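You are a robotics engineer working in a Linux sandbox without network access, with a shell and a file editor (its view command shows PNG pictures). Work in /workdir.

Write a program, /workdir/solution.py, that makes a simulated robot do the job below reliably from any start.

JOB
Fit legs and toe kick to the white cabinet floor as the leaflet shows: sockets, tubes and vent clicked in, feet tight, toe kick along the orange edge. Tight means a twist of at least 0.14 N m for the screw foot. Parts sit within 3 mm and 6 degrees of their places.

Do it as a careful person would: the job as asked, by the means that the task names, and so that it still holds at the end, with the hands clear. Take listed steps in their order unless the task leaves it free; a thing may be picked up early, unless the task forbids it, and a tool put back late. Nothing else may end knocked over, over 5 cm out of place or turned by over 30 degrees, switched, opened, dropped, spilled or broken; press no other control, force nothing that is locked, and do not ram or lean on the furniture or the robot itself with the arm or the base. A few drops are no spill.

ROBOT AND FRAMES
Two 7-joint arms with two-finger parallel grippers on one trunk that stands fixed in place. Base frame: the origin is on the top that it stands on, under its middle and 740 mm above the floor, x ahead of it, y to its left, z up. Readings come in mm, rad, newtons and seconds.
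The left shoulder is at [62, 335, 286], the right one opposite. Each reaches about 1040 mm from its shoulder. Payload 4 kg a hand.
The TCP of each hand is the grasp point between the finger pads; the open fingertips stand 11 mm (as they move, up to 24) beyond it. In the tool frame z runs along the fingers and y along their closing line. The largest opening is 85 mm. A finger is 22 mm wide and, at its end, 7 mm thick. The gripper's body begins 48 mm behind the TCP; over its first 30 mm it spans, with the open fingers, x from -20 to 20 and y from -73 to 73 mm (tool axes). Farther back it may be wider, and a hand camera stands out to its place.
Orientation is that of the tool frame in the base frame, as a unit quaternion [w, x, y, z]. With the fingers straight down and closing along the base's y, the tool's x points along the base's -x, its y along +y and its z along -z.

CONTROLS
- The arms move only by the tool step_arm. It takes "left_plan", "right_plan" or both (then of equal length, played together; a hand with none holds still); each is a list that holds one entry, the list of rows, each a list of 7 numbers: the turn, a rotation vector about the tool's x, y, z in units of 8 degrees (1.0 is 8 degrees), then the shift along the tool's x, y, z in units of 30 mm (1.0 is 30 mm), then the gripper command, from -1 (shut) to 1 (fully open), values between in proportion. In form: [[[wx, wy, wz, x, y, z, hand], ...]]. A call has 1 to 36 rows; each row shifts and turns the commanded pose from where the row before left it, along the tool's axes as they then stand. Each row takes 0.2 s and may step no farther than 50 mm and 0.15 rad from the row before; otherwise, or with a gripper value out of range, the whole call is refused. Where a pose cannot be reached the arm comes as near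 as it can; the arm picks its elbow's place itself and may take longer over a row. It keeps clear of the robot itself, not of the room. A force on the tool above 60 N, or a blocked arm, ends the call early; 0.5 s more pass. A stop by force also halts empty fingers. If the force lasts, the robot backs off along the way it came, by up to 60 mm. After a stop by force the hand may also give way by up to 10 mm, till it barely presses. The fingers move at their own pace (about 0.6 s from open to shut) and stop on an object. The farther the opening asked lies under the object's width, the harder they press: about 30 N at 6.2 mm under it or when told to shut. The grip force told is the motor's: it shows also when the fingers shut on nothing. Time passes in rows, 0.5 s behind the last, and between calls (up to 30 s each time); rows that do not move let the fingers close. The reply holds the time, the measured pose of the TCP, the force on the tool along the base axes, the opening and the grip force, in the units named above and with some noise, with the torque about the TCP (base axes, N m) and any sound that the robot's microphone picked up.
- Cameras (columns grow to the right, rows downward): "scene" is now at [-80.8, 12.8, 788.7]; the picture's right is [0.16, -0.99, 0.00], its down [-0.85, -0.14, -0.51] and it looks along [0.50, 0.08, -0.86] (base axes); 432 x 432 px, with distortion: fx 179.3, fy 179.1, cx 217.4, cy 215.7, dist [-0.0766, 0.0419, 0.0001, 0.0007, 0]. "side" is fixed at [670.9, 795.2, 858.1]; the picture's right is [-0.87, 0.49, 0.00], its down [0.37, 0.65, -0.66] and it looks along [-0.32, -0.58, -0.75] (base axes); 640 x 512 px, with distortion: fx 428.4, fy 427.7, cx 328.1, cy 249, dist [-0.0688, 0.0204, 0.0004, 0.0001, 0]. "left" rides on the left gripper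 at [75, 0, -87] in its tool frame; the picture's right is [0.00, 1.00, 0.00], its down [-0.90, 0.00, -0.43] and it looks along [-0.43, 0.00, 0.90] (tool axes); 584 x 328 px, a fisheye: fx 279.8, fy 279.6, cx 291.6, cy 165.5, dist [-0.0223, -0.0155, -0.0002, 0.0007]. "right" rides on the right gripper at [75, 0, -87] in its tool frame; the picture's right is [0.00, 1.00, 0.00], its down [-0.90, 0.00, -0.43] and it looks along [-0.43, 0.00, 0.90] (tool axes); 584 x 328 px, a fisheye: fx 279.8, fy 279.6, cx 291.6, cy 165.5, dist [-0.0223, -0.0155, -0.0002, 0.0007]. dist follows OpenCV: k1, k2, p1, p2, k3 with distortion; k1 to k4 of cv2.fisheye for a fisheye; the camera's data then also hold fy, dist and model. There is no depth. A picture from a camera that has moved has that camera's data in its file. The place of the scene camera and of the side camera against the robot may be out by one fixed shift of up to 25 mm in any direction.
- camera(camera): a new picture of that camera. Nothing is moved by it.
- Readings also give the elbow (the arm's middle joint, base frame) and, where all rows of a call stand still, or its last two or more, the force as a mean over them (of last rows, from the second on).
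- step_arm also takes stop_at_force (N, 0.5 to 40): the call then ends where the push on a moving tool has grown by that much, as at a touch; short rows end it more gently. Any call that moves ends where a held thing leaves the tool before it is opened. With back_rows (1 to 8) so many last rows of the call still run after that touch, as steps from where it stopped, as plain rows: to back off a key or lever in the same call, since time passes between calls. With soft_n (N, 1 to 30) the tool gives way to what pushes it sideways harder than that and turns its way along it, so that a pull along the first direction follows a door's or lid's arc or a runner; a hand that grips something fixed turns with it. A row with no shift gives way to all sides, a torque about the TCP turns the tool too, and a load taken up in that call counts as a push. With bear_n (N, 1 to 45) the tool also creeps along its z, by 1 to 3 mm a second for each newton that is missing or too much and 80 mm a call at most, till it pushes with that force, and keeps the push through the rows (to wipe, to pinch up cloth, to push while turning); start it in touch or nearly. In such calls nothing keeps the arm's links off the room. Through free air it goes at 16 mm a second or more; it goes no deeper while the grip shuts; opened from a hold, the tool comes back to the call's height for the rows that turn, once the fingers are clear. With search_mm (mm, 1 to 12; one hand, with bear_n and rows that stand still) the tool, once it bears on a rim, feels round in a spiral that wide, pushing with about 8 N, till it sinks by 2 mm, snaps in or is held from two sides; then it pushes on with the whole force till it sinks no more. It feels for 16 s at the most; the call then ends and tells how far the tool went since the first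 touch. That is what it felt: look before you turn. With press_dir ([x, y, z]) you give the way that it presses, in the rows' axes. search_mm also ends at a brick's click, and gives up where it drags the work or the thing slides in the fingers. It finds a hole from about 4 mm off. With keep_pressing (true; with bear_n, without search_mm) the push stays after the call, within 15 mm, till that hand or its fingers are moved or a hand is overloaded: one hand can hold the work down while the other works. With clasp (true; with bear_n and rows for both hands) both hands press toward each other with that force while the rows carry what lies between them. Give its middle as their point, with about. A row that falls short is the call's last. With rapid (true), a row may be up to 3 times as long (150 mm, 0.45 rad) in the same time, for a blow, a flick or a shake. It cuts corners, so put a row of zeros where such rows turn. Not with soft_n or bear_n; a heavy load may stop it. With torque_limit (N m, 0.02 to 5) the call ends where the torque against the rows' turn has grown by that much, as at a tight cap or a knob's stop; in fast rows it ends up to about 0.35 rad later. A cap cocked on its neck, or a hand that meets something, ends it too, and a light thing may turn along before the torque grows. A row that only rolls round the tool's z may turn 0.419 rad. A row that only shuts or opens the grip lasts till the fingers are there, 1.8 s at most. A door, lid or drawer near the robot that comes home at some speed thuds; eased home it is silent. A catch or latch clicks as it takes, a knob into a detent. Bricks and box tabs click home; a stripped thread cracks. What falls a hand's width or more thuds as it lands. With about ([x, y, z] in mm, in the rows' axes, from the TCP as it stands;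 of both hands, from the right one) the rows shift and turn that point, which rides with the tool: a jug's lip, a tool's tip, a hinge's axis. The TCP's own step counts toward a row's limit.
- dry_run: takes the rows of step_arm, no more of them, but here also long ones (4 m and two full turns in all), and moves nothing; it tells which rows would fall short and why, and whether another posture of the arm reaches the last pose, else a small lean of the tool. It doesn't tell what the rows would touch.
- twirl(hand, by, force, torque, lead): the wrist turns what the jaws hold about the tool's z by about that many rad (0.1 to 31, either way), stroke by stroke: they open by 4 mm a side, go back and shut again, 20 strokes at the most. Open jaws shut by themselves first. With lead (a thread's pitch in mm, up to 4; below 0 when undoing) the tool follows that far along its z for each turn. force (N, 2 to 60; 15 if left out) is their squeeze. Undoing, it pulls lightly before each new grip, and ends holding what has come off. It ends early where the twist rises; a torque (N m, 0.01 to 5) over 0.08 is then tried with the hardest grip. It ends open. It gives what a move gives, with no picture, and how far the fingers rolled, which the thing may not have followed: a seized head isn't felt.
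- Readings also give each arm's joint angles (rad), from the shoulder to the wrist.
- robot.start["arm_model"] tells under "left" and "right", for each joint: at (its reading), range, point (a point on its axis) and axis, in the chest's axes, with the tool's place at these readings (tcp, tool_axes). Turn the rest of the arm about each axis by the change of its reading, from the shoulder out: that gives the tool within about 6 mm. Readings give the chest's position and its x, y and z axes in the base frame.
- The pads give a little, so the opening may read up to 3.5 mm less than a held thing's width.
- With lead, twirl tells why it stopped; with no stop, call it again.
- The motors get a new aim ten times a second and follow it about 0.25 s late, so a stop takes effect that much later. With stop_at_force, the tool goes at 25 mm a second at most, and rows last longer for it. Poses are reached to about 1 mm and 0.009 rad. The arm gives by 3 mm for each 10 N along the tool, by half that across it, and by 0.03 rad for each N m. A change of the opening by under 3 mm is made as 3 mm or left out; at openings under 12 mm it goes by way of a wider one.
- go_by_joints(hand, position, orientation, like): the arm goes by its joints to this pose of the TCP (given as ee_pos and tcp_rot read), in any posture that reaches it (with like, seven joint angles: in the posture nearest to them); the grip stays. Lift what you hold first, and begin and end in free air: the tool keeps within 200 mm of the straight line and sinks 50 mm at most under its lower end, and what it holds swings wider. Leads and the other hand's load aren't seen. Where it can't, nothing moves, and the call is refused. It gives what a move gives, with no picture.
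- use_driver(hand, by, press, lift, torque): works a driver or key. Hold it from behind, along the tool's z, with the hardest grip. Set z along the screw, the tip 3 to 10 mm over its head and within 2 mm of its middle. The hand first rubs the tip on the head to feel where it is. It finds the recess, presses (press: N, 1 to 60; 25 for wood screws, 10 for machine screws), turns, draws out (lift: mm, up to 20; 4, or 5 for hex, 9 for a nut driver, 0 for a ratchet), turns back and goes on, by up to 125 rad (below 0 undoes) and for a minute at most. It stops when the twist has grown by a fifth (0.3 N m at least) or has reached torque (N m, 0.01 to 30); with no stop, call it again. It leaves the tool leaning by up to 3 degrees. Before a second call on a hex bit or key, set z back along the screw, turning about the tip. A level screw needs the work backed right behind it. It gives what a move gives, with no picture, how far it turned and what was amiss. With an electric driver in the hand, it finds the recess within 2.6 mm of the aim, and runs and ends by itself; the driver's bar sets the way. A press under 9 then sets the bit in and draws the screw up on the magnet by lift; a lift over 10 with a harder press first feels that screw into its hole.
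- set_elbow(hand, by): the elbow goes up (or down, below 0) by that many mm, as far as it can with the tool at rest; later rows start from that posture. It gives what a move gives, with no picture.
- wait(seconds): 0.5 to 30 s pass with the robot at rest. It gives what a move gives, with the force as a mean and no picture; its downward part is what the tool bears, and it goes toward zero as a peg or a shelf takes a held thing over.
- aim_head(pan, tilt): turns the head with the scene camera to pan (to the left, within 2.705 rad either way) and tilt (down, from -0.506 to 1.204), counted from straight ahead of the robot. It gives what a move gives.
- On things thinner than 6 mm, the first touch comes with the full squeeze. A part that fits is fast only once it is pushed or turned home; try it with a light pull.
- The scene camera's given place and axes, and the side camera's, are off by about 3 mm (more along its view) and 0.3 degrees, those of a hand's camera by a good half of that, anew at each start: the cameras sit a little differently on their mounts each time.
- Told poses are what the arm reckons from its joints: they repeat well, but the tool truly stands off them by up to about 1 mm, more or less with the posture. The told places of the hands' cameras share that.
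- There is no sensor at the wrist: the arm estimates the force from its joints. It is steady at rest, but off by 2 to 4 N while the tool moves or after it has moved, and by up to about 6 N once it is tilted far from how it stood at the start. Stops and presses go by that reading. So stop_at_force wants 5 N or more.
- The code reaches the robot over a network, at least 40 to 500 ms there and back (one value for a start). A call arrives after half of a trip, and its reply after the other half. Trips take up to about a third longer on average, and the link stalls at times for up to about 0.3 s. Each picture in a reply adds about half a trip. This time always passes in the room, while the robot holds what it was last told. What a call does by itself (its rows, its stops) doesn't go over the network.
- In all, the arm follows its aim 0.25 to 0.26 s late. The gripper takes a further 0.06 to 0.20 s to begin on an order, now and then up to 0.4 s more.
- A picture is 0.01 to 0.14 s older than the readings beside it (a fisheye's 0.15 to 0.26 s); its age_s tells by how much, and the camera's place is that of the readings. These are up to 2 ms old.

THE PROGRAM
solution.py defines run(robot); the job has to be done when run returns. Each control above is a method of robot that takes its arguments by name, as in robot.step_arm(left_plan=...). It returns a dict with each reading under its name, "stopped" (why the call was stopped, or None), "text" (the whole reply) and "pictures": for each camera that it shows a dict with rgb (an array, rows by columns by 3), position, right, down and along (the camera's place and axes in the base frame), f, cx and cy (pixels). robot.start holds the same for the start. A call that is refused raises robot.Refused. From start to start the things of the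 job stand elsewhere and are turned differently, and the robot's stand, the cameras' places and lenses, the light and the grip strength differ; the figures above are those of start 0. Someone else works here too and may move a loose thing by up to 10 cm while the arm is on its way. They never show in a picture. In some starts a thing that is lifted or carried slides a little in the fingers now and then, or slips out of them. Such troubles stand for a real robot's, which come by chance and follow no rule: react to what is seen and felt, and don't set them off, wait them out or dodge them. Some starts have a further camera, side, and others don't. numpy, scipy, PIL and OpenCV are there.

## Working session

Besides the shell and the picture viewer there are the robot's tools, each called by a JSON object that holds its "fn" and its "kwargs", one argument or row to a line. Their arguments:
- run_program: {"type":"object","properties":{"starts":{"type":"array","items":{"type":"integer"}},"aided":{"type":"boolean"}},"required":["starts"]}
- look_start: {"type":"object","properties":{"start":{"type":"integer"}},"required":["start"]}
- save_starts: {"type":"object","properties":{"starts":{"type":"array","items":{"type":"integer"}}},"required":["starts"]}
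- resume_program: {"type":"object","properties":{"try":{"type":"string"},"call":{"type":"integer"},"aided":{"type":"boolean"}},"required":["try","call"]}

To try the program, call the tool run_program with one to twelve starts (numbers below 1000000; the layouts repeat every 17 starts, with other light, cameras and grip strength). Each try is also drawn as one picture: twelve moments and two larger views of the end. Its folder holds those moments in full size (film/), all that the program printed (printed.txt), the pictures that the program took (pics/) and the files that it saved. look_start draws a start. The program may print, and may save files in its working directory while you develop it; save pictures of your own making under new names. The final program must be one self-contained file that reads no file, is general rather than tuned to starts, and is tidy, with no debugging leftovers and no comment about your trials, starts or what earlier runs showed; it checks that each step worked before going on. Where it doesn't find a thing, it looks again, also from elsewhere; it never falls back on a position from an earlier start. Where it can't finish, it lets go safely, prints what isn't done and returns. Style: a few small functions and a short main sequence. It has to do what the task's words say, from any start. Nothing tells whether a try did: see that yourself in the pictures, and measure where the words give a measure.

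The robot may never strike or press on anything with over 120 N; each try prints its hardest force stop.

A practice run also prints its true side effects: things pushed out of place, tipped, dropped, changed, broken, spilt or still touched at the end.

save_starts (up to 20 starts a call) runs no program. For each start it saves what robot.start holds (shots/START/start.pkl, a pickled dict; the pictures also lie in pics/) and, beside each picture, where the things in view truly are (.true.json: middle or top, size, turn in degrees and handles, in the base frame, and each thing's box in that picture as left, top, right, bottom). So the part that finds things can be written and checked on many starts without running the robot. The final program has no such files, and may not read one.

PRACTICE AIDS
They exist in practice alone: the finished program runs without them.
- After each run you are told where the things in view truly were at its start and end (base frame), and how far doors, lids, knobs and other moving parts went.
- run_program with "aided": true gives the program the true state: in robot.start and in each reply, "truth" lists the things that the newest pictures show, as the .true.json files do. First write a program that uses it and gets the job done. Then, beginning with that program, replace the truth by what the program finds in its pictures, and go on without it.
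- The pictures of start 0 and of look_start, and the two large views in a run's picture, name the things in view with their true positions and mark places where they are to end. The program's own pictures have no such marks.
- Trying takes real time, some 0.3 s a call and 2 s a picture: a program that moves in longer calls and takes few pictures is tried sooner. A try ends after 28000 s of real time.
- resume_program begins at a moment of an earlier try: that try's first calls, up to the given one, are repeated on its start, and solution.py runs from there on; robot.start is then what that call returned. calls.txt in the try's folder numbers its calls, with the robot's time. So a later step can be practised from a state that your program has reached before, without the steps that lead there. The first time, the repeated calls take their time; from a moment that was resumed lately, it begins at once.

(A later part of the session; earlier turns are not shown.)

View /workdir/v/sides0.png

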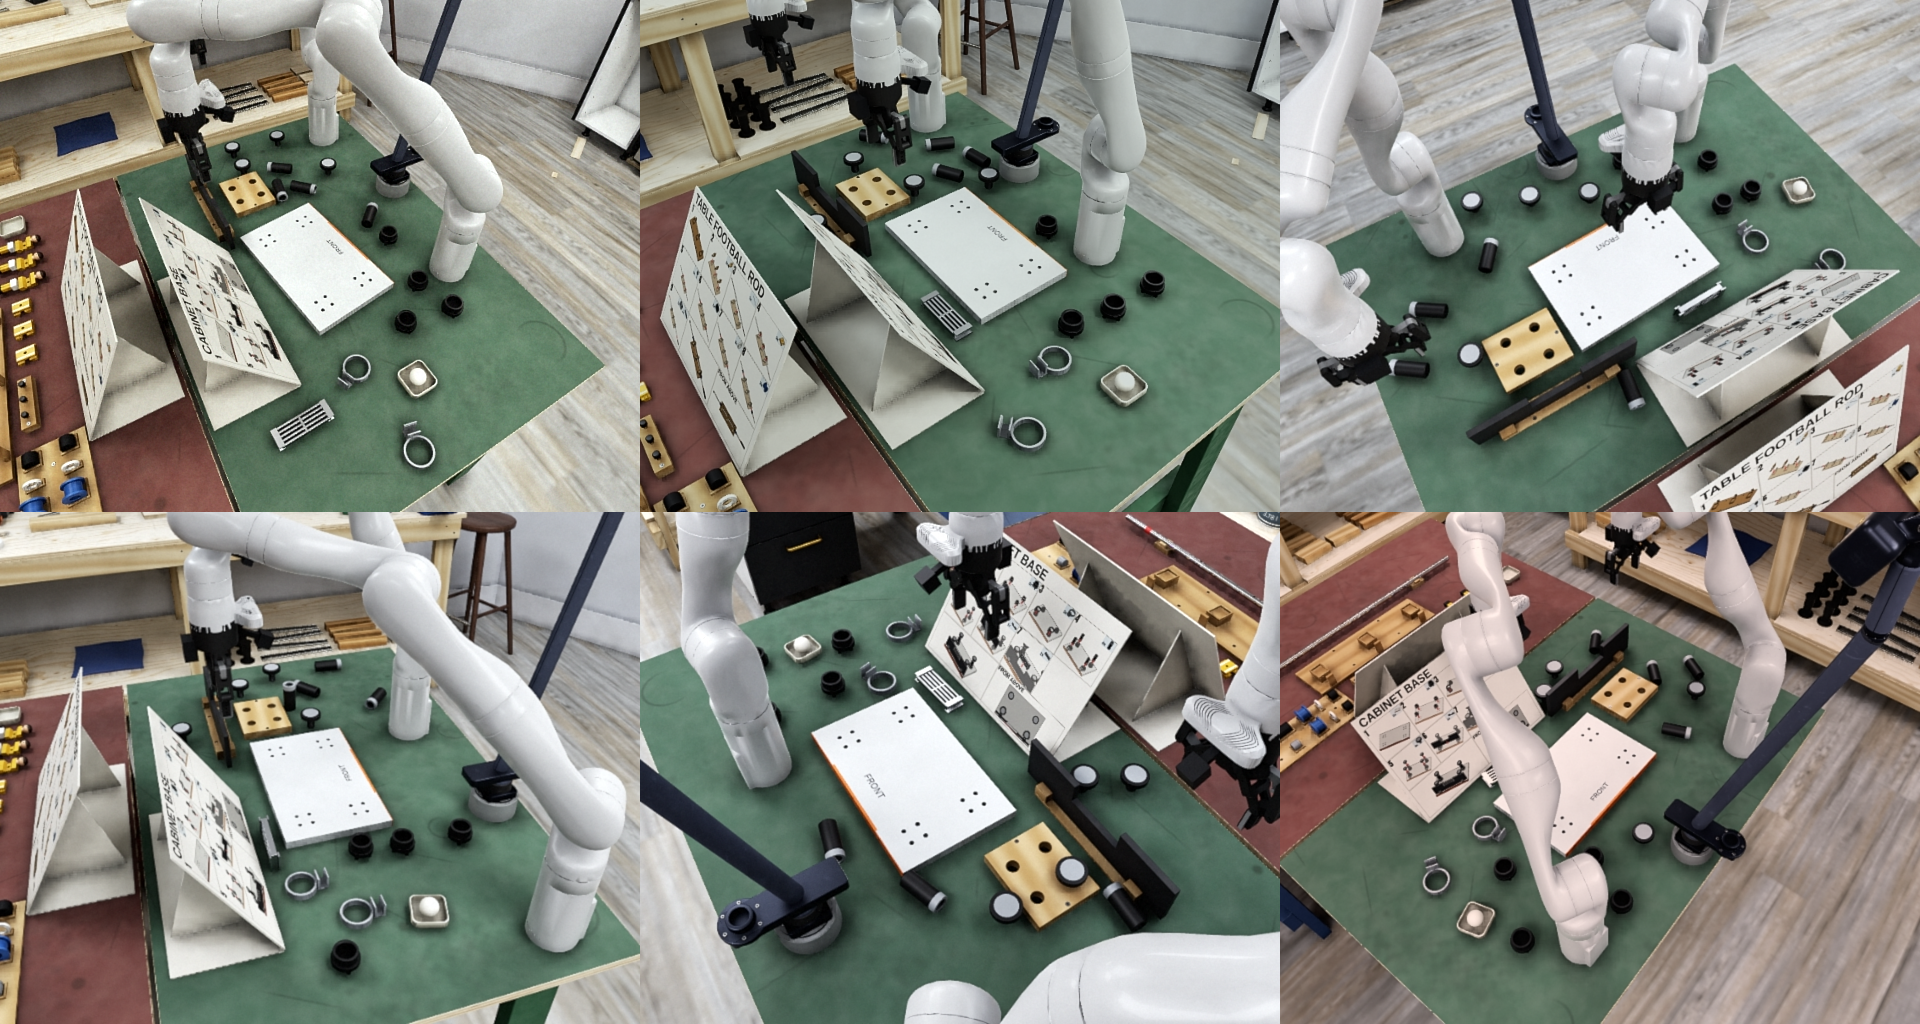

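View /workdir/v/sides1.png

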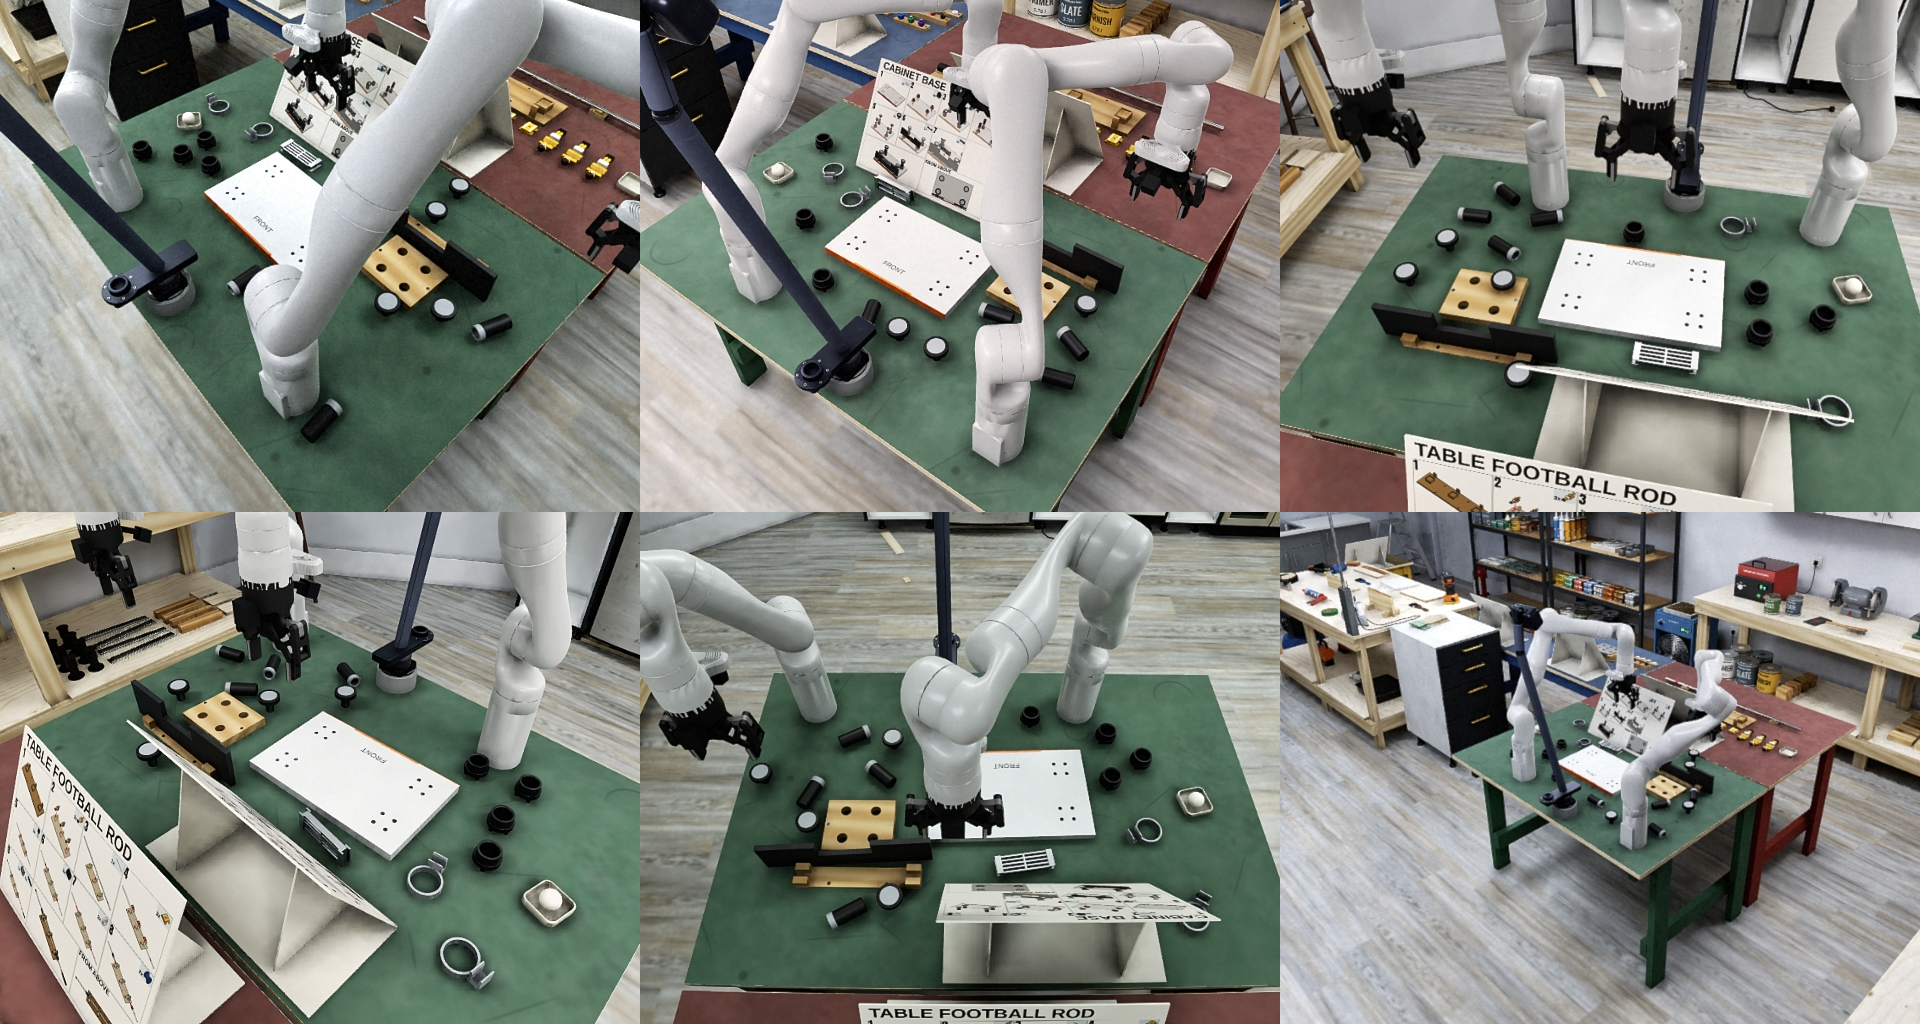

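```bash
cd /workdir; cat > truth.py <<'E'
import json,glob
def things(i):
    out={}
    for f in glob.glob(f'shots/{i}/pics/*.true.json'):
        for t in json.load(open(f))['things']:
            out[(t['name'],tuple(t['centre']))]=t
    return [out[k] for k in sorted(out)]
if __name__=='__main__':
  for i in range(17):
    print('---',i)
    T=things(i)
    names=sorted(set(t['name'] for t in T))
    for n in names:
        print(' ',n, '; '.join(f"{t['centre'][0]:.0f},{t['centre'][1]:.0f},{t['centre'][2]:.0f} y{t['yaw']:.0f}"+(f" t{t['tilt']}" if t['tilt'] else '') for t in T if t['name']==n), [t['size'] for t in T if t['name']==n][0])
E
python3 truth.py
```

```text
--- 0
  cabinet floor 350,147,9 y-82 [360.0, 226.0, 18.0]
  leg socket 136,435,19 y111; 137,174,19 y-8; 162,335,19 y75; 257,416,19 y129 [48.0, 48.0, 37.0]
  leg tube 136,81,15 y-136 t90; 244,-116,15 y134 t90; 265,-236,15 y-38 t90; 311,-140,15 y79 t90 [31.0, 31.0, 75.0]
  screw foot 138,-153,22 y24; 211,-371,22 y-49; 364,-384,22 y-57; 369,-283,22 y-63 [49.0, 49.0, 43.0]
  toe kick board 515,-170,50 y-90 [350.0, 12.0, 88.0]
  toe kick clip 396,645,14 y-13; 420,456,14 y112 [57.0, 78.0, 28.0]
--- 1
  cabinet floor 274,170,9 y-90 [360.0, 226.0, 18.0]
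  leg socket 50,485,19 y24; 104,221,19 y-161; 162,483,19 y128; 257,464,19 y101 [48.0, 48.0, 37.0]
  leg tube 62,-96,15 y-82 t90; 100,-205,15 y-26 t90; 159,-85,15 y-62 t90; 222,-342,15 y129 t90 [31.0, 31.0, 75.0]
  screw foot 102,6,22 y-31; 263,-77,22 y162; 330,-252,22 y-170; 520,-83,22 y15 [49.0, 49.0, 43.0]
  toe kick board 465,-120,50 y-90 [350.0, 12.0, 88.0]
  toe kick clip 345,504,14 y86; 481,585,14 y40 [57.0, 78.0, 28.0]
--- 2
  cabinet floor 338,-10,9 y-87 [360.0, 226.0, 18.0]
  leg socket 86,140,19 y51; 194,324,19 y10; 317,276,19 y163; 321,359,19 y94 [48.0, 48.0, 37.0]
  leg tube 161,-259,15 y144 t90; 217,-424,15 y-124 t90; 317,-506,15 y-125 t90; 577,-142,15 y-9 t90 [31.0, 31.0, 75.0]
  screw foot 22,-234,22 y43; 76,-110,22 y169; 139,15,22 y-159; 361,-384,22 y64 [49.0, 49.0, 43.0]
  toe kick board 515,-270,50 y-90 [350.0, 12.0, 88.0]
  toe kick clip 425,284,14 y-85; 565,394,14 y1 [57.0, 78.0, 28.0]
--- 3
  cabinet floor 341,-185,9 y-90 [360.0, 226.0, 18.0]
  leg socket 111,69,19 y-74; 233,62,19 y144; 316,50,19 y91; 425,288,19 y-47 [48.0, 48.0, 37.0]
  leg tube 91,-475,15 y46 t90; 159,-691,15 y175 t90; 255,-577,15 y-52 t90; 317,-516,38 y146 [31.0, 31.0, 75.0]
  screw foot 288,-415,22 y73; 328,-680,22 y173; 431,-616,22 y-148; 606,-441,22 y140 [49.0, 49.0, 43.0]
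  toe kick board 515,-470,50 y-90 [350.0, 12.0, 88.0]
  toe kick clip 364,198,14 y-91; 441,105,14 y-90 [57.0, 78.0, 28.0]
--- 4
  cabinet floor 274,170,9 y-90 [360.0, 226.0, 18.0]
  leg socket 109,439,19 y-72; 148,609,19 y-127; 254,449,19 y-161; 330,559,19 y169 [48.0, 48.0, 37.0]
  leg tube 91,108,15 y-104 t90; 174,-54,15 y-73 t90; 349,-358,15 y-147 t90; 424,-250,15 y86 t90 [31.0, 31.0, 75.0]
  screw foot 262,-156,22 y91; 383,-163,22 y-90; 521,-28,22 y-116; 598,-75,22 y90 [49.0, 49.0, 43.0]
  toe kick board 465,-120,50 y-90 [350.0, 12.0, 88.0]
  toe kick clip 342,417,14 y-163; 466,532,14 y88 [57.0, 78.0, 28.0]
--- 5
  cabinet floor 324,20,9 y-90 [360.0, 226.0, 18.0]
  leg socket 44,214,19 y-33; 155,407,19 y-158; 157,171,19 y-63; 295,311,19 y24 [48.0, 48.0, 37.0]
  leg tube 213,-255,15 y-158 t90; 303,-482,15 y-30 t90; 380,-393,15 y-44 t90; 593,-394,15 y-57 t90 [31.0, 31.0, 75.0]
  screw foot 99,58,22 y123; 244,-395,22 y136; 567,-135,22 y98; 606,-222,22 y35 [49.0, 49.0, 43.0]
  toe kick board 515,-270,50 y-90 [350.0, 12.0, 88.0]
  toe kick clip 398,257,14 y-80; 408,417,14 y60 [57.0, 78.0, 28.0]
--- 6
  cabinet floor 324,20,9 y-90 [360.0, 226.0, 18.0]
  leg socket 174,442,19 y-110; 246,355,19 y-169; 277,270,19 y94; 323,364,19 y-86 [48.0, 48.0, 37.0]
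  leg tube 58,-408,15 y6 t90; 127,-228,15 y-168 t90; 135,-80,15 y-179 t90; 427,-492,15 y160 t90 [31.0, 31.0, 75.0]
  screw foot 304,-323,22 y50; 376,-406,22 y-15; 569,-224,22 y-63; 672,-209,22 y-70 [49.0, 49.0, 43.0]
  toe kick board 476,-267,44 y-89 [350.0, 12.0, 88.0]
  toe kick clip 441,491,14 y177; 457,307,14 y-90 [57.0, 78.0, 28.0]
--- 7
  air vent 485,290,19 y-90 [121.0, 19.0, 38.0]
  cabinet floor 340,110,9 y-89 [360.0, 226.0, 18.0]
  leg socket 145,215,19 y-178; 266,396,19 y-132; 524,586,19 y-81 [48.0, 48.0, 37.0]
  leg tube 131,60,15 y-156 t90; 234,-349,15 y107 t90; 299,-162,15 y102 t90; 327,-336,15 y66 t90 [31.0, 31.0, 75.0]
  screw foot 133,-23,22 y23; 139,-119,22 y-176; 223,-215,22 y133; 421,-313,22 y82 [49.0, 49.0, 43.0]
  toe kick board 515,-170,50 y-90 [350.0, 12.0, 88.0]
  toe kick clip 404,354,14 y69; 445,478,14 y-59 [57.0, 78.0, 28.0]
--- 8
  cabinet floor 322,-75,9 y-90 [360.0, 226.0, 18.0]
  leg socket 159,-104,19 y98; 290,174,19 y102; 332,305,19 y-49; 390,178,19 y167 [48.0, 48.0, 37.0]
  leg tube 78,-439,15 y-126 t90; 148,-316,15 y113 t90; 169,-489,15 y-89 t90; 261,-385,15 y63 t90 [31.0, 31.0, 75.0]
  screw foot 274,-512,22 y-95; 367,-347,22 y-90; 386,-557,22 y19; 571,-250,22 y-37 [49.0, 49.0, 43.0]
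  toe kick board 515,-370,50 y-90 [350.0, 12.0, 88.0]
  toe kick clip 85,134,14 y-170; 531,296,14 y7 [57.0, 78.0, 28.0]
--- 9
  cabinet floor 333,155,9 y-87 [360.0, 226.0, 18.0]
  leg socket 126,431,19 y-3; 143,324,19 y-179; 236,435,19 y25; 323,461,19 y60 [48.0, 48.0, 37.0]
  leg tube 74,-95,15 y68 t90; 185,-260,15 y36 t90; 219,-390,15 y-73 t90; 302,-236,15 y-50 t90 [31.0, 31.0, 75.0]
  screw foot 160,-24,22 y-68; 298,-137,22 y115; 419,-326,22 y85; 592,-172,22 y16 [49.0, 49.0, 43.0]
  toe kick board 515,-170,50 y-90 [350.0, 12.0, 88.0]
  toe kick clip 423,410,14 y-82; 507,539,14 y170 [57.0, 78.0, 28.0]
--- 10
  cabinet floor 315,148,9 y-88 [360.0, 226.0, 18.0]
  leg socket 97,212,19 y-139; 152,394,19 y-86; 225,467,19 y104; 281,386,19 y24 [48.0, 48.0, 37.0]
  leg tube 159,-222,15 y120 t90; 269,-146,15 y-131 t90; 319,-302,15 y158 t90; 593,-182,15 y-60 t90 [31.0, 31.0, 75.0]
  screw foot 179,-124,22 y61; 280,-420,22 y-9; 402,-288,22 y-161; 566,-97,22 y-83 [49.0, 49.0, 43.0]
  toe kick board 478,-193,44 y-87 [350.0, 12.0, 88.0]
  toe kick clip 412,442,14 y21; 590,514,14 y-124 [57.0, 78.0, 28.0]
--- 11
  cabinet floor 324,120,9 y-90 [360.0, 226.0, 18.0]
  leg socket 126,490,19 y73; 136,206,19 y148; 227,382,19 y-144; 336,406,19 y-17 [48.0, 48.0, 37.0]
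  leg tube 128,-48,15 y-91 t90; 157,-359,15 y-97 t90; 296,-254,15 y-26 t90; 438,-308,15 y36 t90 [31.0, 31.0, 75.0]
  screw foot 80,-186,22 y5; 346,-355,22 y146; 591,-162,22 y128; 685,-108,22 y8 [49.0, 49.0, 43.0]
  toe kick board 515,-170,50 y-90 [350.0, 12.0, 88.0]
  toe kick clip 427,355,14 y-93; 546,509,14 y-36 [57.0, 78.0, 28.0]
--- 12
  cabinet floor 237,15,9 y-96 [360.0, 226.0, 18.0]
  leg socket 215,266,19 y153; 253,384,19 y-165; 368,454,19 y101; 464,369,19 y-7 [48.0, 48.0, 37.0]
  leg tube 390,-396,15 y-103 t90; 449,-148,15 y140 t90; 604,-127,15 y-65 t90; 663,-240,15 y-137 t90 [31.0, 31.0, 75.0]
  screw foot 193,-238,22 y-173; 278,-324,22 y82; 432,-485,22 y-178; 433,-247,22 y-90 [49.0, 49.0, 43.0]
  toe kick board 515,-270,50 y-90 [350.0, 12.0, 88.0]
  toe kick clip 347,312,14 y-7; 442,293,14 y-88 [57.0, 78.0, 28.0]
--- 13
  cabinet floor 274,170,9 y-90 [360.0, 226.0, 18.0]
  leg socket 118,437,19 y156; 145,550,19 y48; 224,519,19 y89; 295,399,19 y-61 [48.0, 48.0, 37.0]
  leg tube -3,-128,15 y-166 t90; 120,23,15 y-71 t90; 208,-72,15 y29 t90; 435,142,15 y-9 t90 [31.0, 31.0, 75.0]
  screw foot 80,208,22 y-82; 250,-292,22 y-114; 383,-163,22 y-90; 416,-305,22 y3 [49.0, 49.0, 43.0]
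  toe kick board 465,-120,50 y-90 [350.0, 12.0, 88.0]
  toe kick clip 414,416,14 y-97; 470,553,14 y-88 [57.0, 78.0, 28.0]
--- 14
  cabinet floor 324,120,9 y-90 [360.0, 226.0, 18.0]
  leg socket 58,165,19 y-95; 157,122,19 y-73; 165,350,19 y-17; 283,373,19 y106 [48.0, 48.0, 37.0]
  leg tube 101,-164,15 y11 t90; 160,-248,15 y143 t90; 170,-64,15 y61 t90; 342,-390,15 y102 t90 [31.0, 31.0, 75.0]
  screw foot 288,-202,22 y-96; 356,-279,22 y21; 433,-147,22 y-90; 574,-166,22 y-134 [49.0, 49.0, 43.0]
  toe kick board 515,-170,50 y-90 [350.0, 12.0, 88.0]
  toe kick clip 377,532,14 y43; 428,368,14 y2 [57.0, 78.0, 28.0]
--- 15
  cabinet floor 253,-40,9 y-93 [360.0, 226.0, 18.0]
  leg socket 32,209,19 y-5; 271,218,19 y20; 375,231,19 y-146; 538,395,19 y144 [48.0, 48.0, 37.0]
  leg tube 220,-462,15 y-53 t90; 238,-275,15 y4 t90; 334,-526,15 y-177 t90; 576,-320,15 y-82 t90 [31.0, 31.0, 75.0]
  screw foot 200,-348,22 y17; 307,-419,22 y-174; 394,-421,22 y44; 512,-364,22 y95 [49.0, 49.0, 43.0]
  toe kick board 465,-320,50 y-90 [350.0, 12.0, 88.0]
  toe kick clip 168,267,14 y-77; 383,348,14 y-79 [57.0, 78.0, 28.0]
--- 16
  cabinet floor 293,-211,9 y-94 [360.0, 226.0, 18.0]
  leg socket 148,57,19 y121; 199,206,19 y54; 293,135,19 y-15; 479,-198,19 y-159 [48.0, 48.0, 37.0]
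  leg tube 123,-611,15 y155 t90; 166,-464,15 y-2 t90; 258,-525,15 y-61 t90; 275,-621,15 y59 t90 [31.0, 31.0, 75.0]
  screw foot 328,-447,22 y-90; 349,-654,22 y88; 439,-609,22 y94; 576,-353,22 y-33 [49.0, 49.0, 43.0]
  toe kick board 515,-470,50 y-90 [350.0, 12.0, 88.0]
  toe kick clip 435,114,14 y100; 531,275,14 y7 [57.0, 78.0, 28.0]
```

```bash
cd /workdir; cat > lib0.py <<'E'
import numpy as np, cv2, json, pickle
from scipy.spatial.transform import Rotation as Rot

def project(cam, P):
    P=np.asarray(P,float); d=P-np.asarray(cam['position'])
    x=d@np.asarray(cam['right']); y=d@np.asarray(cam['down']); z=d@np.asarray(cam['along'])
    k=cam['dist']
    if cam['model']=='fisheye':
        r=np.hypot(x,y)+1e-9; t=np.arctan2(r,z); t2=t*t
        s=t*(1+t2*(k[0]+t2*(k[1]+t2*(k[2]+t2*k[3]))))/r
        u,v=x*s,y*s
    else:
        a,b=x/z,y/z; r2=a*a+b*b; s=1+r2*(k[0]+r2*(k[1]+r2*k[4]))
        u=a*s+2*k[2]*a*b+k[3]*(r2+2*a*a); v=b*s+k[2]*(r2+2*b*b)+2*k[3]*a*b
    return np.stack([cam['f']*u+cam['cx'],cam['fy']*v+cam['cy']],-1)

def rays(cam, uv):
    uv=np.asarray(uv,float); u=(uv[...,0]-cam['cx'])/cam['f']; v=(uv[...,1]-cam['cy'])/cam['fy']
    k=cam['dist']
    if cam['model']=='fisheye':
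        rd=np.hypot(u,v)+1e-12; t=rd.copy()
        for _ in range(12):
            t2=t*t; t=rd/(1+t2*(k[0]+t2*(k[1]+t2*(k[2]+t2*k[3]))))
        x,y,z=u/rd*np.sin(t),v/rd*np.sin(t),np.cos(t)
    else:
        x,y=u.copy(),v.copy()
        for _ in range(20):
            r2=x*x+y*y; s=1+r2*(k[0]+r2*(k[1]+r2*k[4]))
            x,y=(u-2*k[2]*x*y-k[3]*(r2+2*x*x))/s,(v-k[2]*(r2+2*y*y)-2*k[3]*x*y)/s
        z=np.ones_like(x)
    d=x[...,None]*np.asarray(cam['right'])+y[...,None]*np.asarray(cam['down'])+z[...,None]*np.asarray(cam['along'])
    return d/np.linalg.norm(d,axis=-1,keepdims=True)

def onz(cam, uv, z):
    d=rays(cam,uv); p=np.asarray(cam['position'])
    return p+d*((z-p[2])/d[...,2])[...,None]

def tri(obs):
    A=np.zeros((3,3)); b=np.zeros(3)
    for cam,uv in obs:
        d=rays(cam,np.array([uv],float))[0]; M=np.eye(3)-np.outer(d,d); A+=M; b+=M@np.asarray(cam['position'])
    return np.linalg.solve(A,b)

def load(path):
    c=json.load(open(path.replace('.png','.json'))); c['rgb']=cv2.imread(path)[...,::-1].copy(); return c

def ortho(cam, x0,x1,y0,y1,z,res=1.0):
    """top view; up = +x, left = +y"""
    xs=np.arange(x1,x0,-res); ys=np.arange(y1,y0,-res)
    X,Y=np.meshgrid(xs,ys,indexing='ij')
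    uv=project(cam,np.stack([X,Y,np.full_like(X,z)],-1)).astype(np.float32)
    return cv2.remap(cam['rgb'],uv[...,0],uv[...,1],cv2.INTER_CUBIC)
def save(p,rgb): cv2.imwrite(p,np.ascontiguousarray(rgb[...,::-1]))
E
python3 -c "
from lib0 import *
for i,(a,b) in enumerate([(7,'side'),(4,'side')]):
    c=load(f'shots/{a}/pics/000_{b}.png')
c=load('shots/0/pics/000_scene.png'); s=load('shots/0/pics/000_side.png')
save('v/a.png',cv2.resize(c['rgb'][100:300,120:330],None,fx=5,fy=5,interpolation=cv2.INTER_CUBIC))
print(onz(s,np.array([[300.,384],[262,262]]),0))
print(tri([(s,(213,428)),(c,(157,127))]))
"
```

```text
[[ 5.37115641e+02  4.37857838e+02  0.00000000e+00]
 [ 4.72040856e+02  9.23490375e+01 -1.13686838e-13]]
[734.00606252 499.09429725 209.56199091]
```

View /workdir/v/a.png

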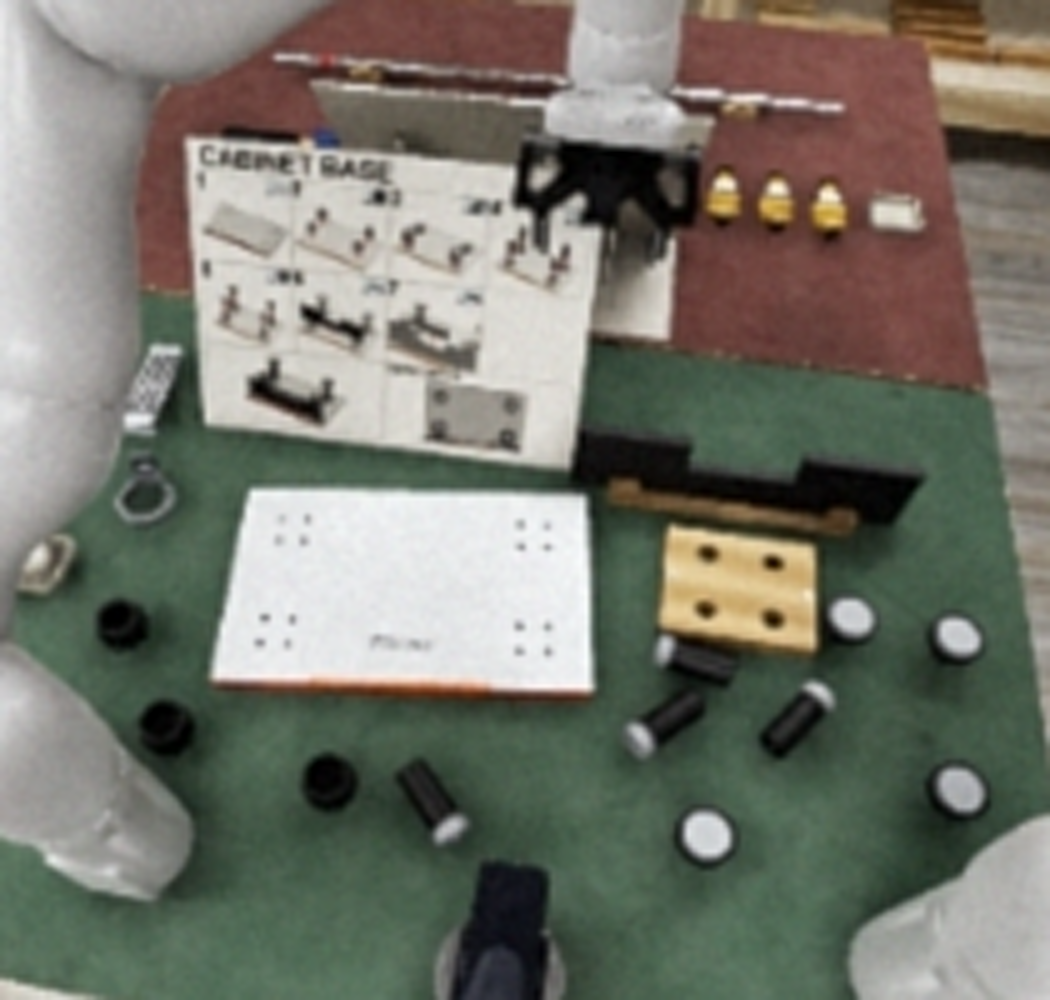

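```bash
cd /workdir; cat > mv0.py <<'E'
import numpy as np, cv2
from scipy.spatial.transform import Rotation as Rot

def qrot(q): return Rot.from_quat([q[1],q[2],q[3],q[0]])
DOWN=Rot.from_matrix([[-1,0,0],[0,1,0],[0,0,-1]])
def down(yaw=0,pitch=0):
    return Rot.from_euler('z',yaw,degrees=True)*Rot.from_euler('y',-pitch,degrees=True)*DOWN
class B:
    def __init__(s,robot):
        s.r=robot; s.last=robot.start; s.g={'left':1.0,'right':1.0}
        for h in s.g:
            if robot.start[h+'_grasp_force']>5: s.g[h]=-1.0
    def pose(s,h): return np.array(s.last[h+'_ee_pos']),qrot(s.last[h+'_tcp_rot'])
    def rows(s,h,p,R,step=40,ang=0.14,g=None):
        p0,R0=s.pose(h); p=np.array(p,float)
        rv=(R0.inv()*R).as_rotvec()
        n=max(1,int(np.ceil(max(np.linalg.norm(p-p0)/step,np.linalg.norm(rv)/ang))))
        out=[]
        for i in range(n):
            Ri=R0*Rot.from_rotvec(rv*i/n)
            out.append(list(np.degrees(rv/n)/8)+list(Ri.inv().apply((p-p0)/n)/30)+[s.g[h] if g is None else g])
        return out
    def go(s,h,p,R=None,step=40,ang=0.14,g=None,**kw):
        if g is not None: s.g[h]=g
        if R is None: R=s.pose(h)[1]
        rows=s.rows(h,p,R,step,ang)
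        for i in range(0,len(rows),36):
            s.last=s.r.step_arm(**{h+'_plan':[[[float(x) for x in r] for r in rows[i:i+36]]]},**kw)
            if s.last['stopped']: break
        q,Q=s.pose(h)
        print(h,'go',np.round(p,1),'->',q,'ang err %.3f'%(Q.inv()*R).magnitude(),'F',s.last[h+'_ft_force'],'w',s.last[h+'_width'],s.last['stopped'],'t',s.last['time_s'], list(s.last['pictures']))
        return s.last
    def look(s,h,target,dist,yaw,elev,**kw):
        # camera looks at target; elev: degrees below horizontal; yaw: heading of view
        R=down(yaw,(90-elev)-25.4)
        al=R.apply([-0.429,0,0.903])
        c=np.array(target,float)-al*dist
        p=c-R.apply([75,0,-87])
        s.go(h,p,R,**kw)
        return s.r.camera(camera=h)
E
cat > solution.py <<'E'
import sys; sys.path.insert(0,'/workdir')
E
cat mv0.py > solution.py; cat >> solution.py <<'E'

def run(robot):
    b=B(robot)
    b.go('left',[420,100,320],down(0))
    print(b.last['text'])
    r=b.look('left',[610,220,150],330,0,35)
    print(r['text'])
    for z,x in ((230,650),(140,605),(60,565)):
        for y in (340,220,100):
            b.look('left',[x,y,z],175,0,40)
E
```

```text
(no output)
```

{"fn": "run_program", "kwargs": {
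  "starts": [0]
}}

```text
start 0: the program ran to its end; ended at 26 s after 21 calls; force stops 0; side effects: none; picture: runs/002_start0/film.png
truly, at the start (base frame, mm): cabinet floor middle [350.0, 147.0, 9.0], turned -82.0 degrees; toe kick clip middle [420.0, 456.0, 14.0], turned 112.0 degrees; toe kick clip middle [396.0, 645.0, 14.0], turned -13.0 degrees; toe kick board middle [515.0, -170.0, 50.0], turned -90.0 degrees; leg socket middle [137.0, 174.0, 19.0], turned -8.0 degrees; leg tube middle [265.0, -236.0, 15.0], turned -38.0 degrees; screw foot middle [138.0, -153.0, 22.0], turned 24.0 degrees; leg socket middle [136.0, 435.0, 19.0], turned 111.0 degrees; leg tube middle [136.0, 81.0, 15.0], turned -136.0 degrees; screw foot middle [211.0, -371.0, 22.0], turned -49.0 degrees; leg socket middle [162.0, 335.0, 19.0], turned 75.0 degrees; leg tube middle [244.0, -116.0, 15.0], turned 134.0 degrees; screw foot middle [369.0, -283.0, 22.0], turned -63.0 degrees; leg socket middle [257.0, 416.0, 19.0], turned 129.0 degrees; leg tube middle [311.0, -140.0, 15.0], turned 79.0 degrees; screw foot middle [364.0, -384.0, 22.0], turned -57.0 degrees
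truly, at the end (base frame, mm): cabinet floor middle [350.0, 147.0, 9.0], turned -82.0 degrees; toe kick clip middle [420.0, 456.0, 14.0], turned 112.0 degrees; toe kick clip middle [396.0, 645.0, 14.0], turned -13.0 degrees; toe kick board middle [515.0, -170.0, 50.0], turned -90.0 degrees; leg socket middle [137.0, 174.0, 19.0], turned -8.0 degrees; leg tube middle [265.0, -236.0, 15.0], turned -38.0 degrees; screw foot middle [138.0, -153.0, 22.0], turned 24.0 degrees; leg socket middle [136.0, 435.0, 19.0], turned 111.0 degrees; leg tube middle [136.0, 81.0, 15.0], turned -136.0 degrees; screw foot middle [211.0, -371.0, 22.0], turned -49.0 degrees; leg socket middle [162.0, 335.0, 19.0], turned 75.0 degrees; leg tube middle [244.0, -116.0, 15.0], turned 134.0 degrees; screw foot middle [369.0, -283.0, 22.0], turned -63.0 degrees; leg socket middle [257.0, 416.0, 19.0], turned 129.0 degrees; leg tube middle [311.0, -140.0, 15.0], turned 79.0 degrees; screw foot middle [364.0, -384.0, 22.0], turned -57.0 degrees
left go [420 100 320] -> [419.9 100.2 319.8] ang err 0.002 F [0.4, 0.0, 1.5] w 85.2 None t 1.7 []
time_s: 1.7
left_ee_pos: [419.9, 100.2, 319.8]
left_tcp_rot: [0.0, 0.001, 1.0, 0.0]
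left_ft_force: [0.4, 0.0, 1.5]
left_torque: [0.06, 0.16, 0.0]
left_width: 85.2
left_grasp_force: 0.1
left_joint angles: [0.276, 0.314, -0.403, 1.468, 0.124, 1.384, 2.457]
left_elbow: [184.1, 301.1, 687.0]
right_ee_pos: [385.8, -494.3, 303.1]
right_tcp_rot: [0.0, 0.0, 1.0, 0.0]
right_ft_force: [-0.3, 0.1, -0.7]
right_torque: [0.0, -0.08, -0.01]
right_width: 85.2
right_grasp_force: 0.0
right_joint angles: [0.031, 0.159, 0.592, 1.723, -0.091, 1.288, -2.56]
right_elbow: [129.8, -334.0, 700.9]
left joints allow a turn about the tool's z of: [0.698, -6.283]
chest position: [-0.1, -0.1, 285.8]
chest axes: [[1.0, 0.0001, 0.0], [-0.0001, 1.0, 0.0], [0.0, 0.0, 1.0]]
head pan, tilt: [0.161, 1.035]
left go [447.9 220.  300.6] -> [447.7 220.1 300.6] ang err 0.002 F [1.9, -0.3, -0.5] w 85.2 None t 3.3 []
taken
left go [620.4 340.  294.5] -> [620.2 341.  295.4] ang err 0.005 F [1.0, -0.2, 0.6] w 85.2 None t 6.3 []
left go [620.4 220.  294.5] -> [620.2 219.5 294. ] ang err 0.007 F [0.9, 1.4, 0.0] w 85.2 None t 8.6 []
left go [620.4 100.  294.5] -> [620.4 100.4 294.7] ang err 0.011 F [0.9, -1.1, -0.4] w 85.2 None t 10.6 []
left go [575.4 340.  204.5] -> [574.8 339.6 203. ] ang err 0.010 F [-0.9, -1.7, 1.3] w 85.2 None t 13.5 []
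left go [575.4 220.  204.5] -> [575.9 219.9 204.1] ang err 0.007 F [1.5, 0.4, -0.9] w 85.2 None t 15.5 []
left go [575.4 100.  204.5] -> [574.9  98.6 205.3] ang err 0.006 F [0.0, -0.2, -1.0] w 85.2 None t 17.6 []
left go [535.4 340.  124.5] -> [535.5 340.3 122.1] ang err 0.010 F [1.0, -0.2, -0.3] w 85.2 None t 20.4 []
left go [535.4 220.  124.5] -> [535.4 219.7 125.5] ang err 0.004 F [1.1, 0.4, 0.8] w 85.2 None t 22.8 []
left go [535.4 100.  124.5] -> [535.6 101.6 123.8] ang err 0.005 F [0.5, -0.3, -0.1] w 85.2 None t 25.6 []
```

```bash
cd /workdir; ls runs/002_start0 runs/002_start0/*/; cat runs/002_start0/calls.txt | head -30; python3 -c "
from lib0 import *
import glob
fs=sorted(glob.glob('runs/002_start0/pics/*left.png'))
print(fs)
ims=[cv2.imread(f)[::-1,::-1] for f in fs]
ims=ims[-10:]
cv2.imwrite('v/a.png',cv2.resize(ims[0],None,fx=3,fy=3,interpolation=cv2.INTER_CUBIC))
cv2.imwrite('v/b.png',np.vstack([np.hstack(ims[1+3*k:4+3*k]) for k in range(3)]))
"
```

```text
runs/002_start0:
calls.txt
film
film.png
pics
printed.txt
solution.py

runs/002_start0/film/:
00_0s.png
01_0s.png
02_6s.png
03_6s.png
04_14s.png
05_14s.png
06_20s.png
07_20s.png
08_26s.png
09_26s.png
10_26s.png
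11_26s.png

runs/002_start0/pics/:
000_left.json
000_left.png
000_right.json
000_right.png
000_scene.json
000_scene.png
000_side.json
000_side.png
003_left.json
003_left.png
006_left.json
006_left.png
008_left.json
008_left.png
010_left.json
010_left.png
013_left.json
013_left.png
015_left.json
015_left.png
017_left.json
017_left.png
020_left.json
020_left.png
022_left.json
022_left.png
025_left.json
025_left.png
1 1.7 s step_arm
2 3.3 s step_arm
3 3.8 s camera
4 6.3 s step_arm
5 6.7 s camera
6 8.6 s step_arm
7 8.9 s camera
8 10.6 s step_arm
9 11.0 s camera
10 13.5 s step_arm
11 13.9 s camera
12 15.5 s step_arm
13 15.9 s camera
14 17.6 s step_arm
15 17.9 s camera
16 20.4 s step_arm
17 20.8 s camera
18 22.8 s step_arm
19 23.2 s camera
20 25.6 s step_arm
21 26.0 s camera
['runs/002_start0/pics/000_left.png', 'runs/002_start0/pics/003_left.png', 'runs/002_start0/pics/006_left.png', 'runs/002_start0/pics/008_left.png', 'runs/002_start0/pics/010_left.png', 'runs/002_start0/pics/013_left.png', 'runs/002_start0/pics/015_left.png', 'runs/002_start0/pics/017_left.png', 'runs/002_start0/pics/020_left.png', 'runs/002_start0/pics/022_left.png', 'runs/002_start0/pics/025_left.png']
```

View /workdir/v/b.png

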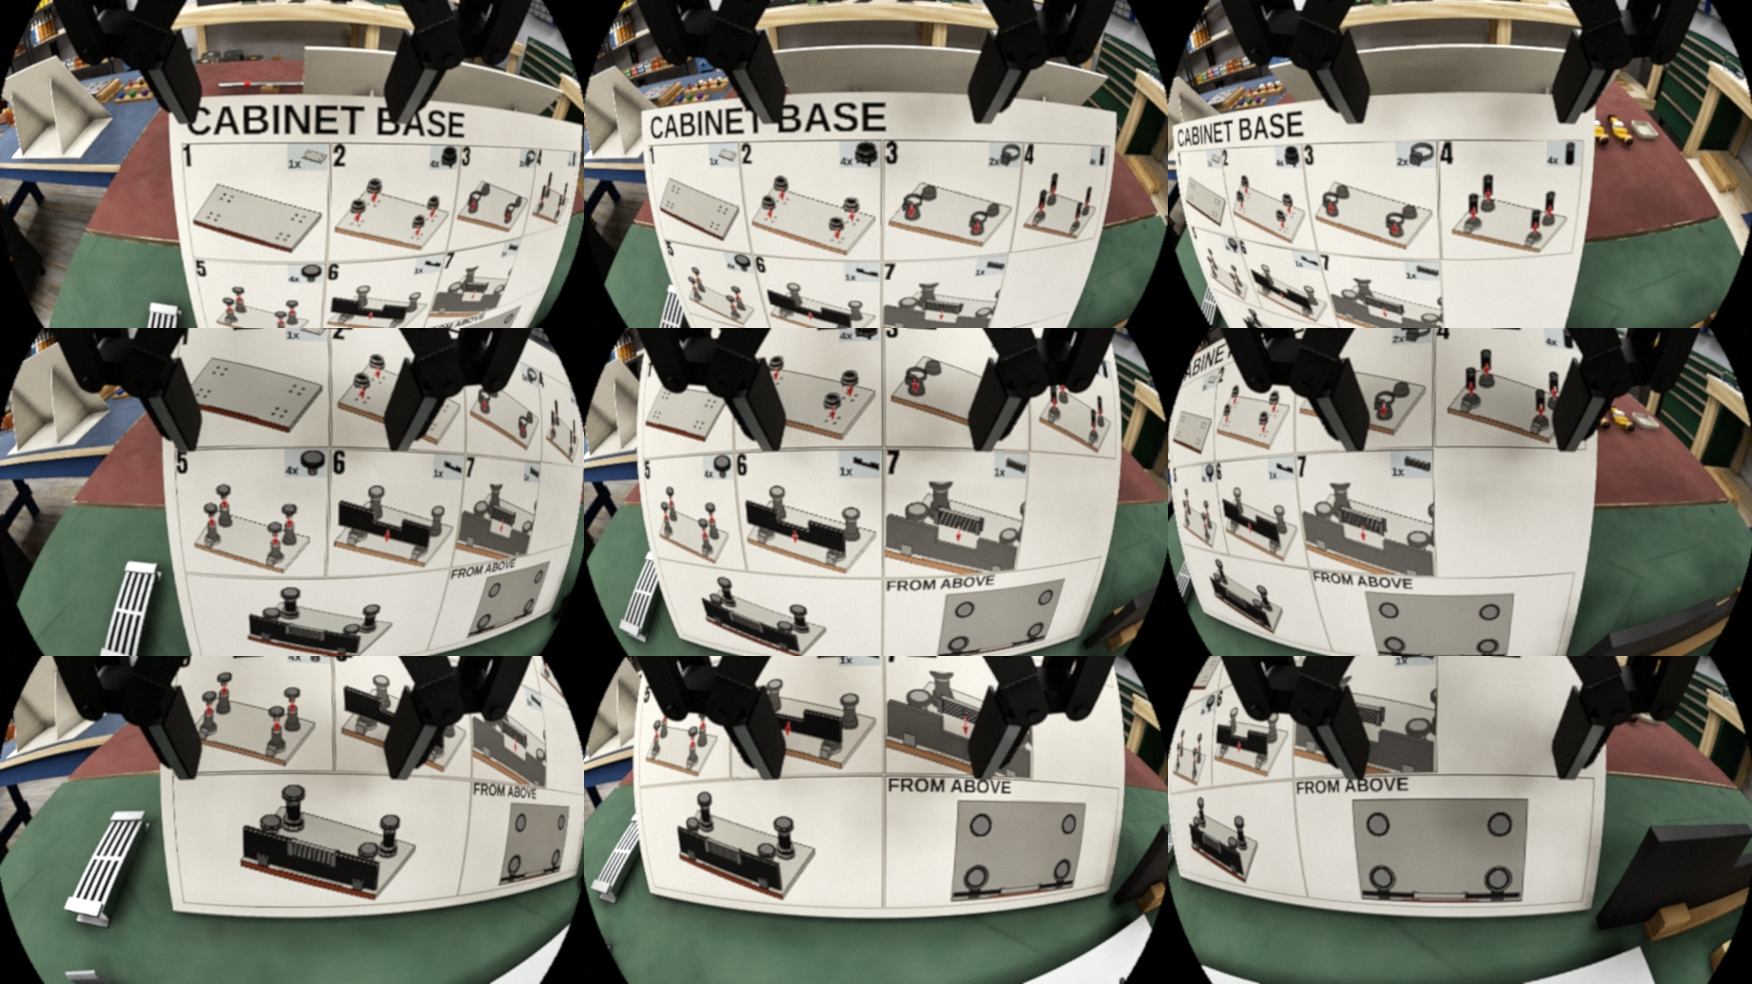

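```bash
cd /workdir; python3 -c "
from lib0 import *
import glob
fs=sorted(glob.glob('runs/002_start0/pics/*left.png'))
ims=[cv2.imread(f)[::-1,::-1] for f in fs][-9:]
B=np.vstack([np.hstack(ims[3*k:3+3*k]) for k in range(3)])
cs=[(740,135),(880,135),(1440,135),(170,445),(325,445),(880,445),(230,775),(1360,775)]
T=[cv2.resize(B[y:y+135,x:x+190],None,fx=3.3,fy=3.3,interpolation=cv2.INTER_LANCZOS4) for x,y in cs]
T.append(np.zeros_like(T[0]))
A=np.vstack([np.hstack(T[3*k:3+3*k]) for k in range(3)])
A=(255*(A/255.)**0.7).astype(np.uint8)
cv2.imwrite('v/a.png',A)
"
```

```text
(no output)
```

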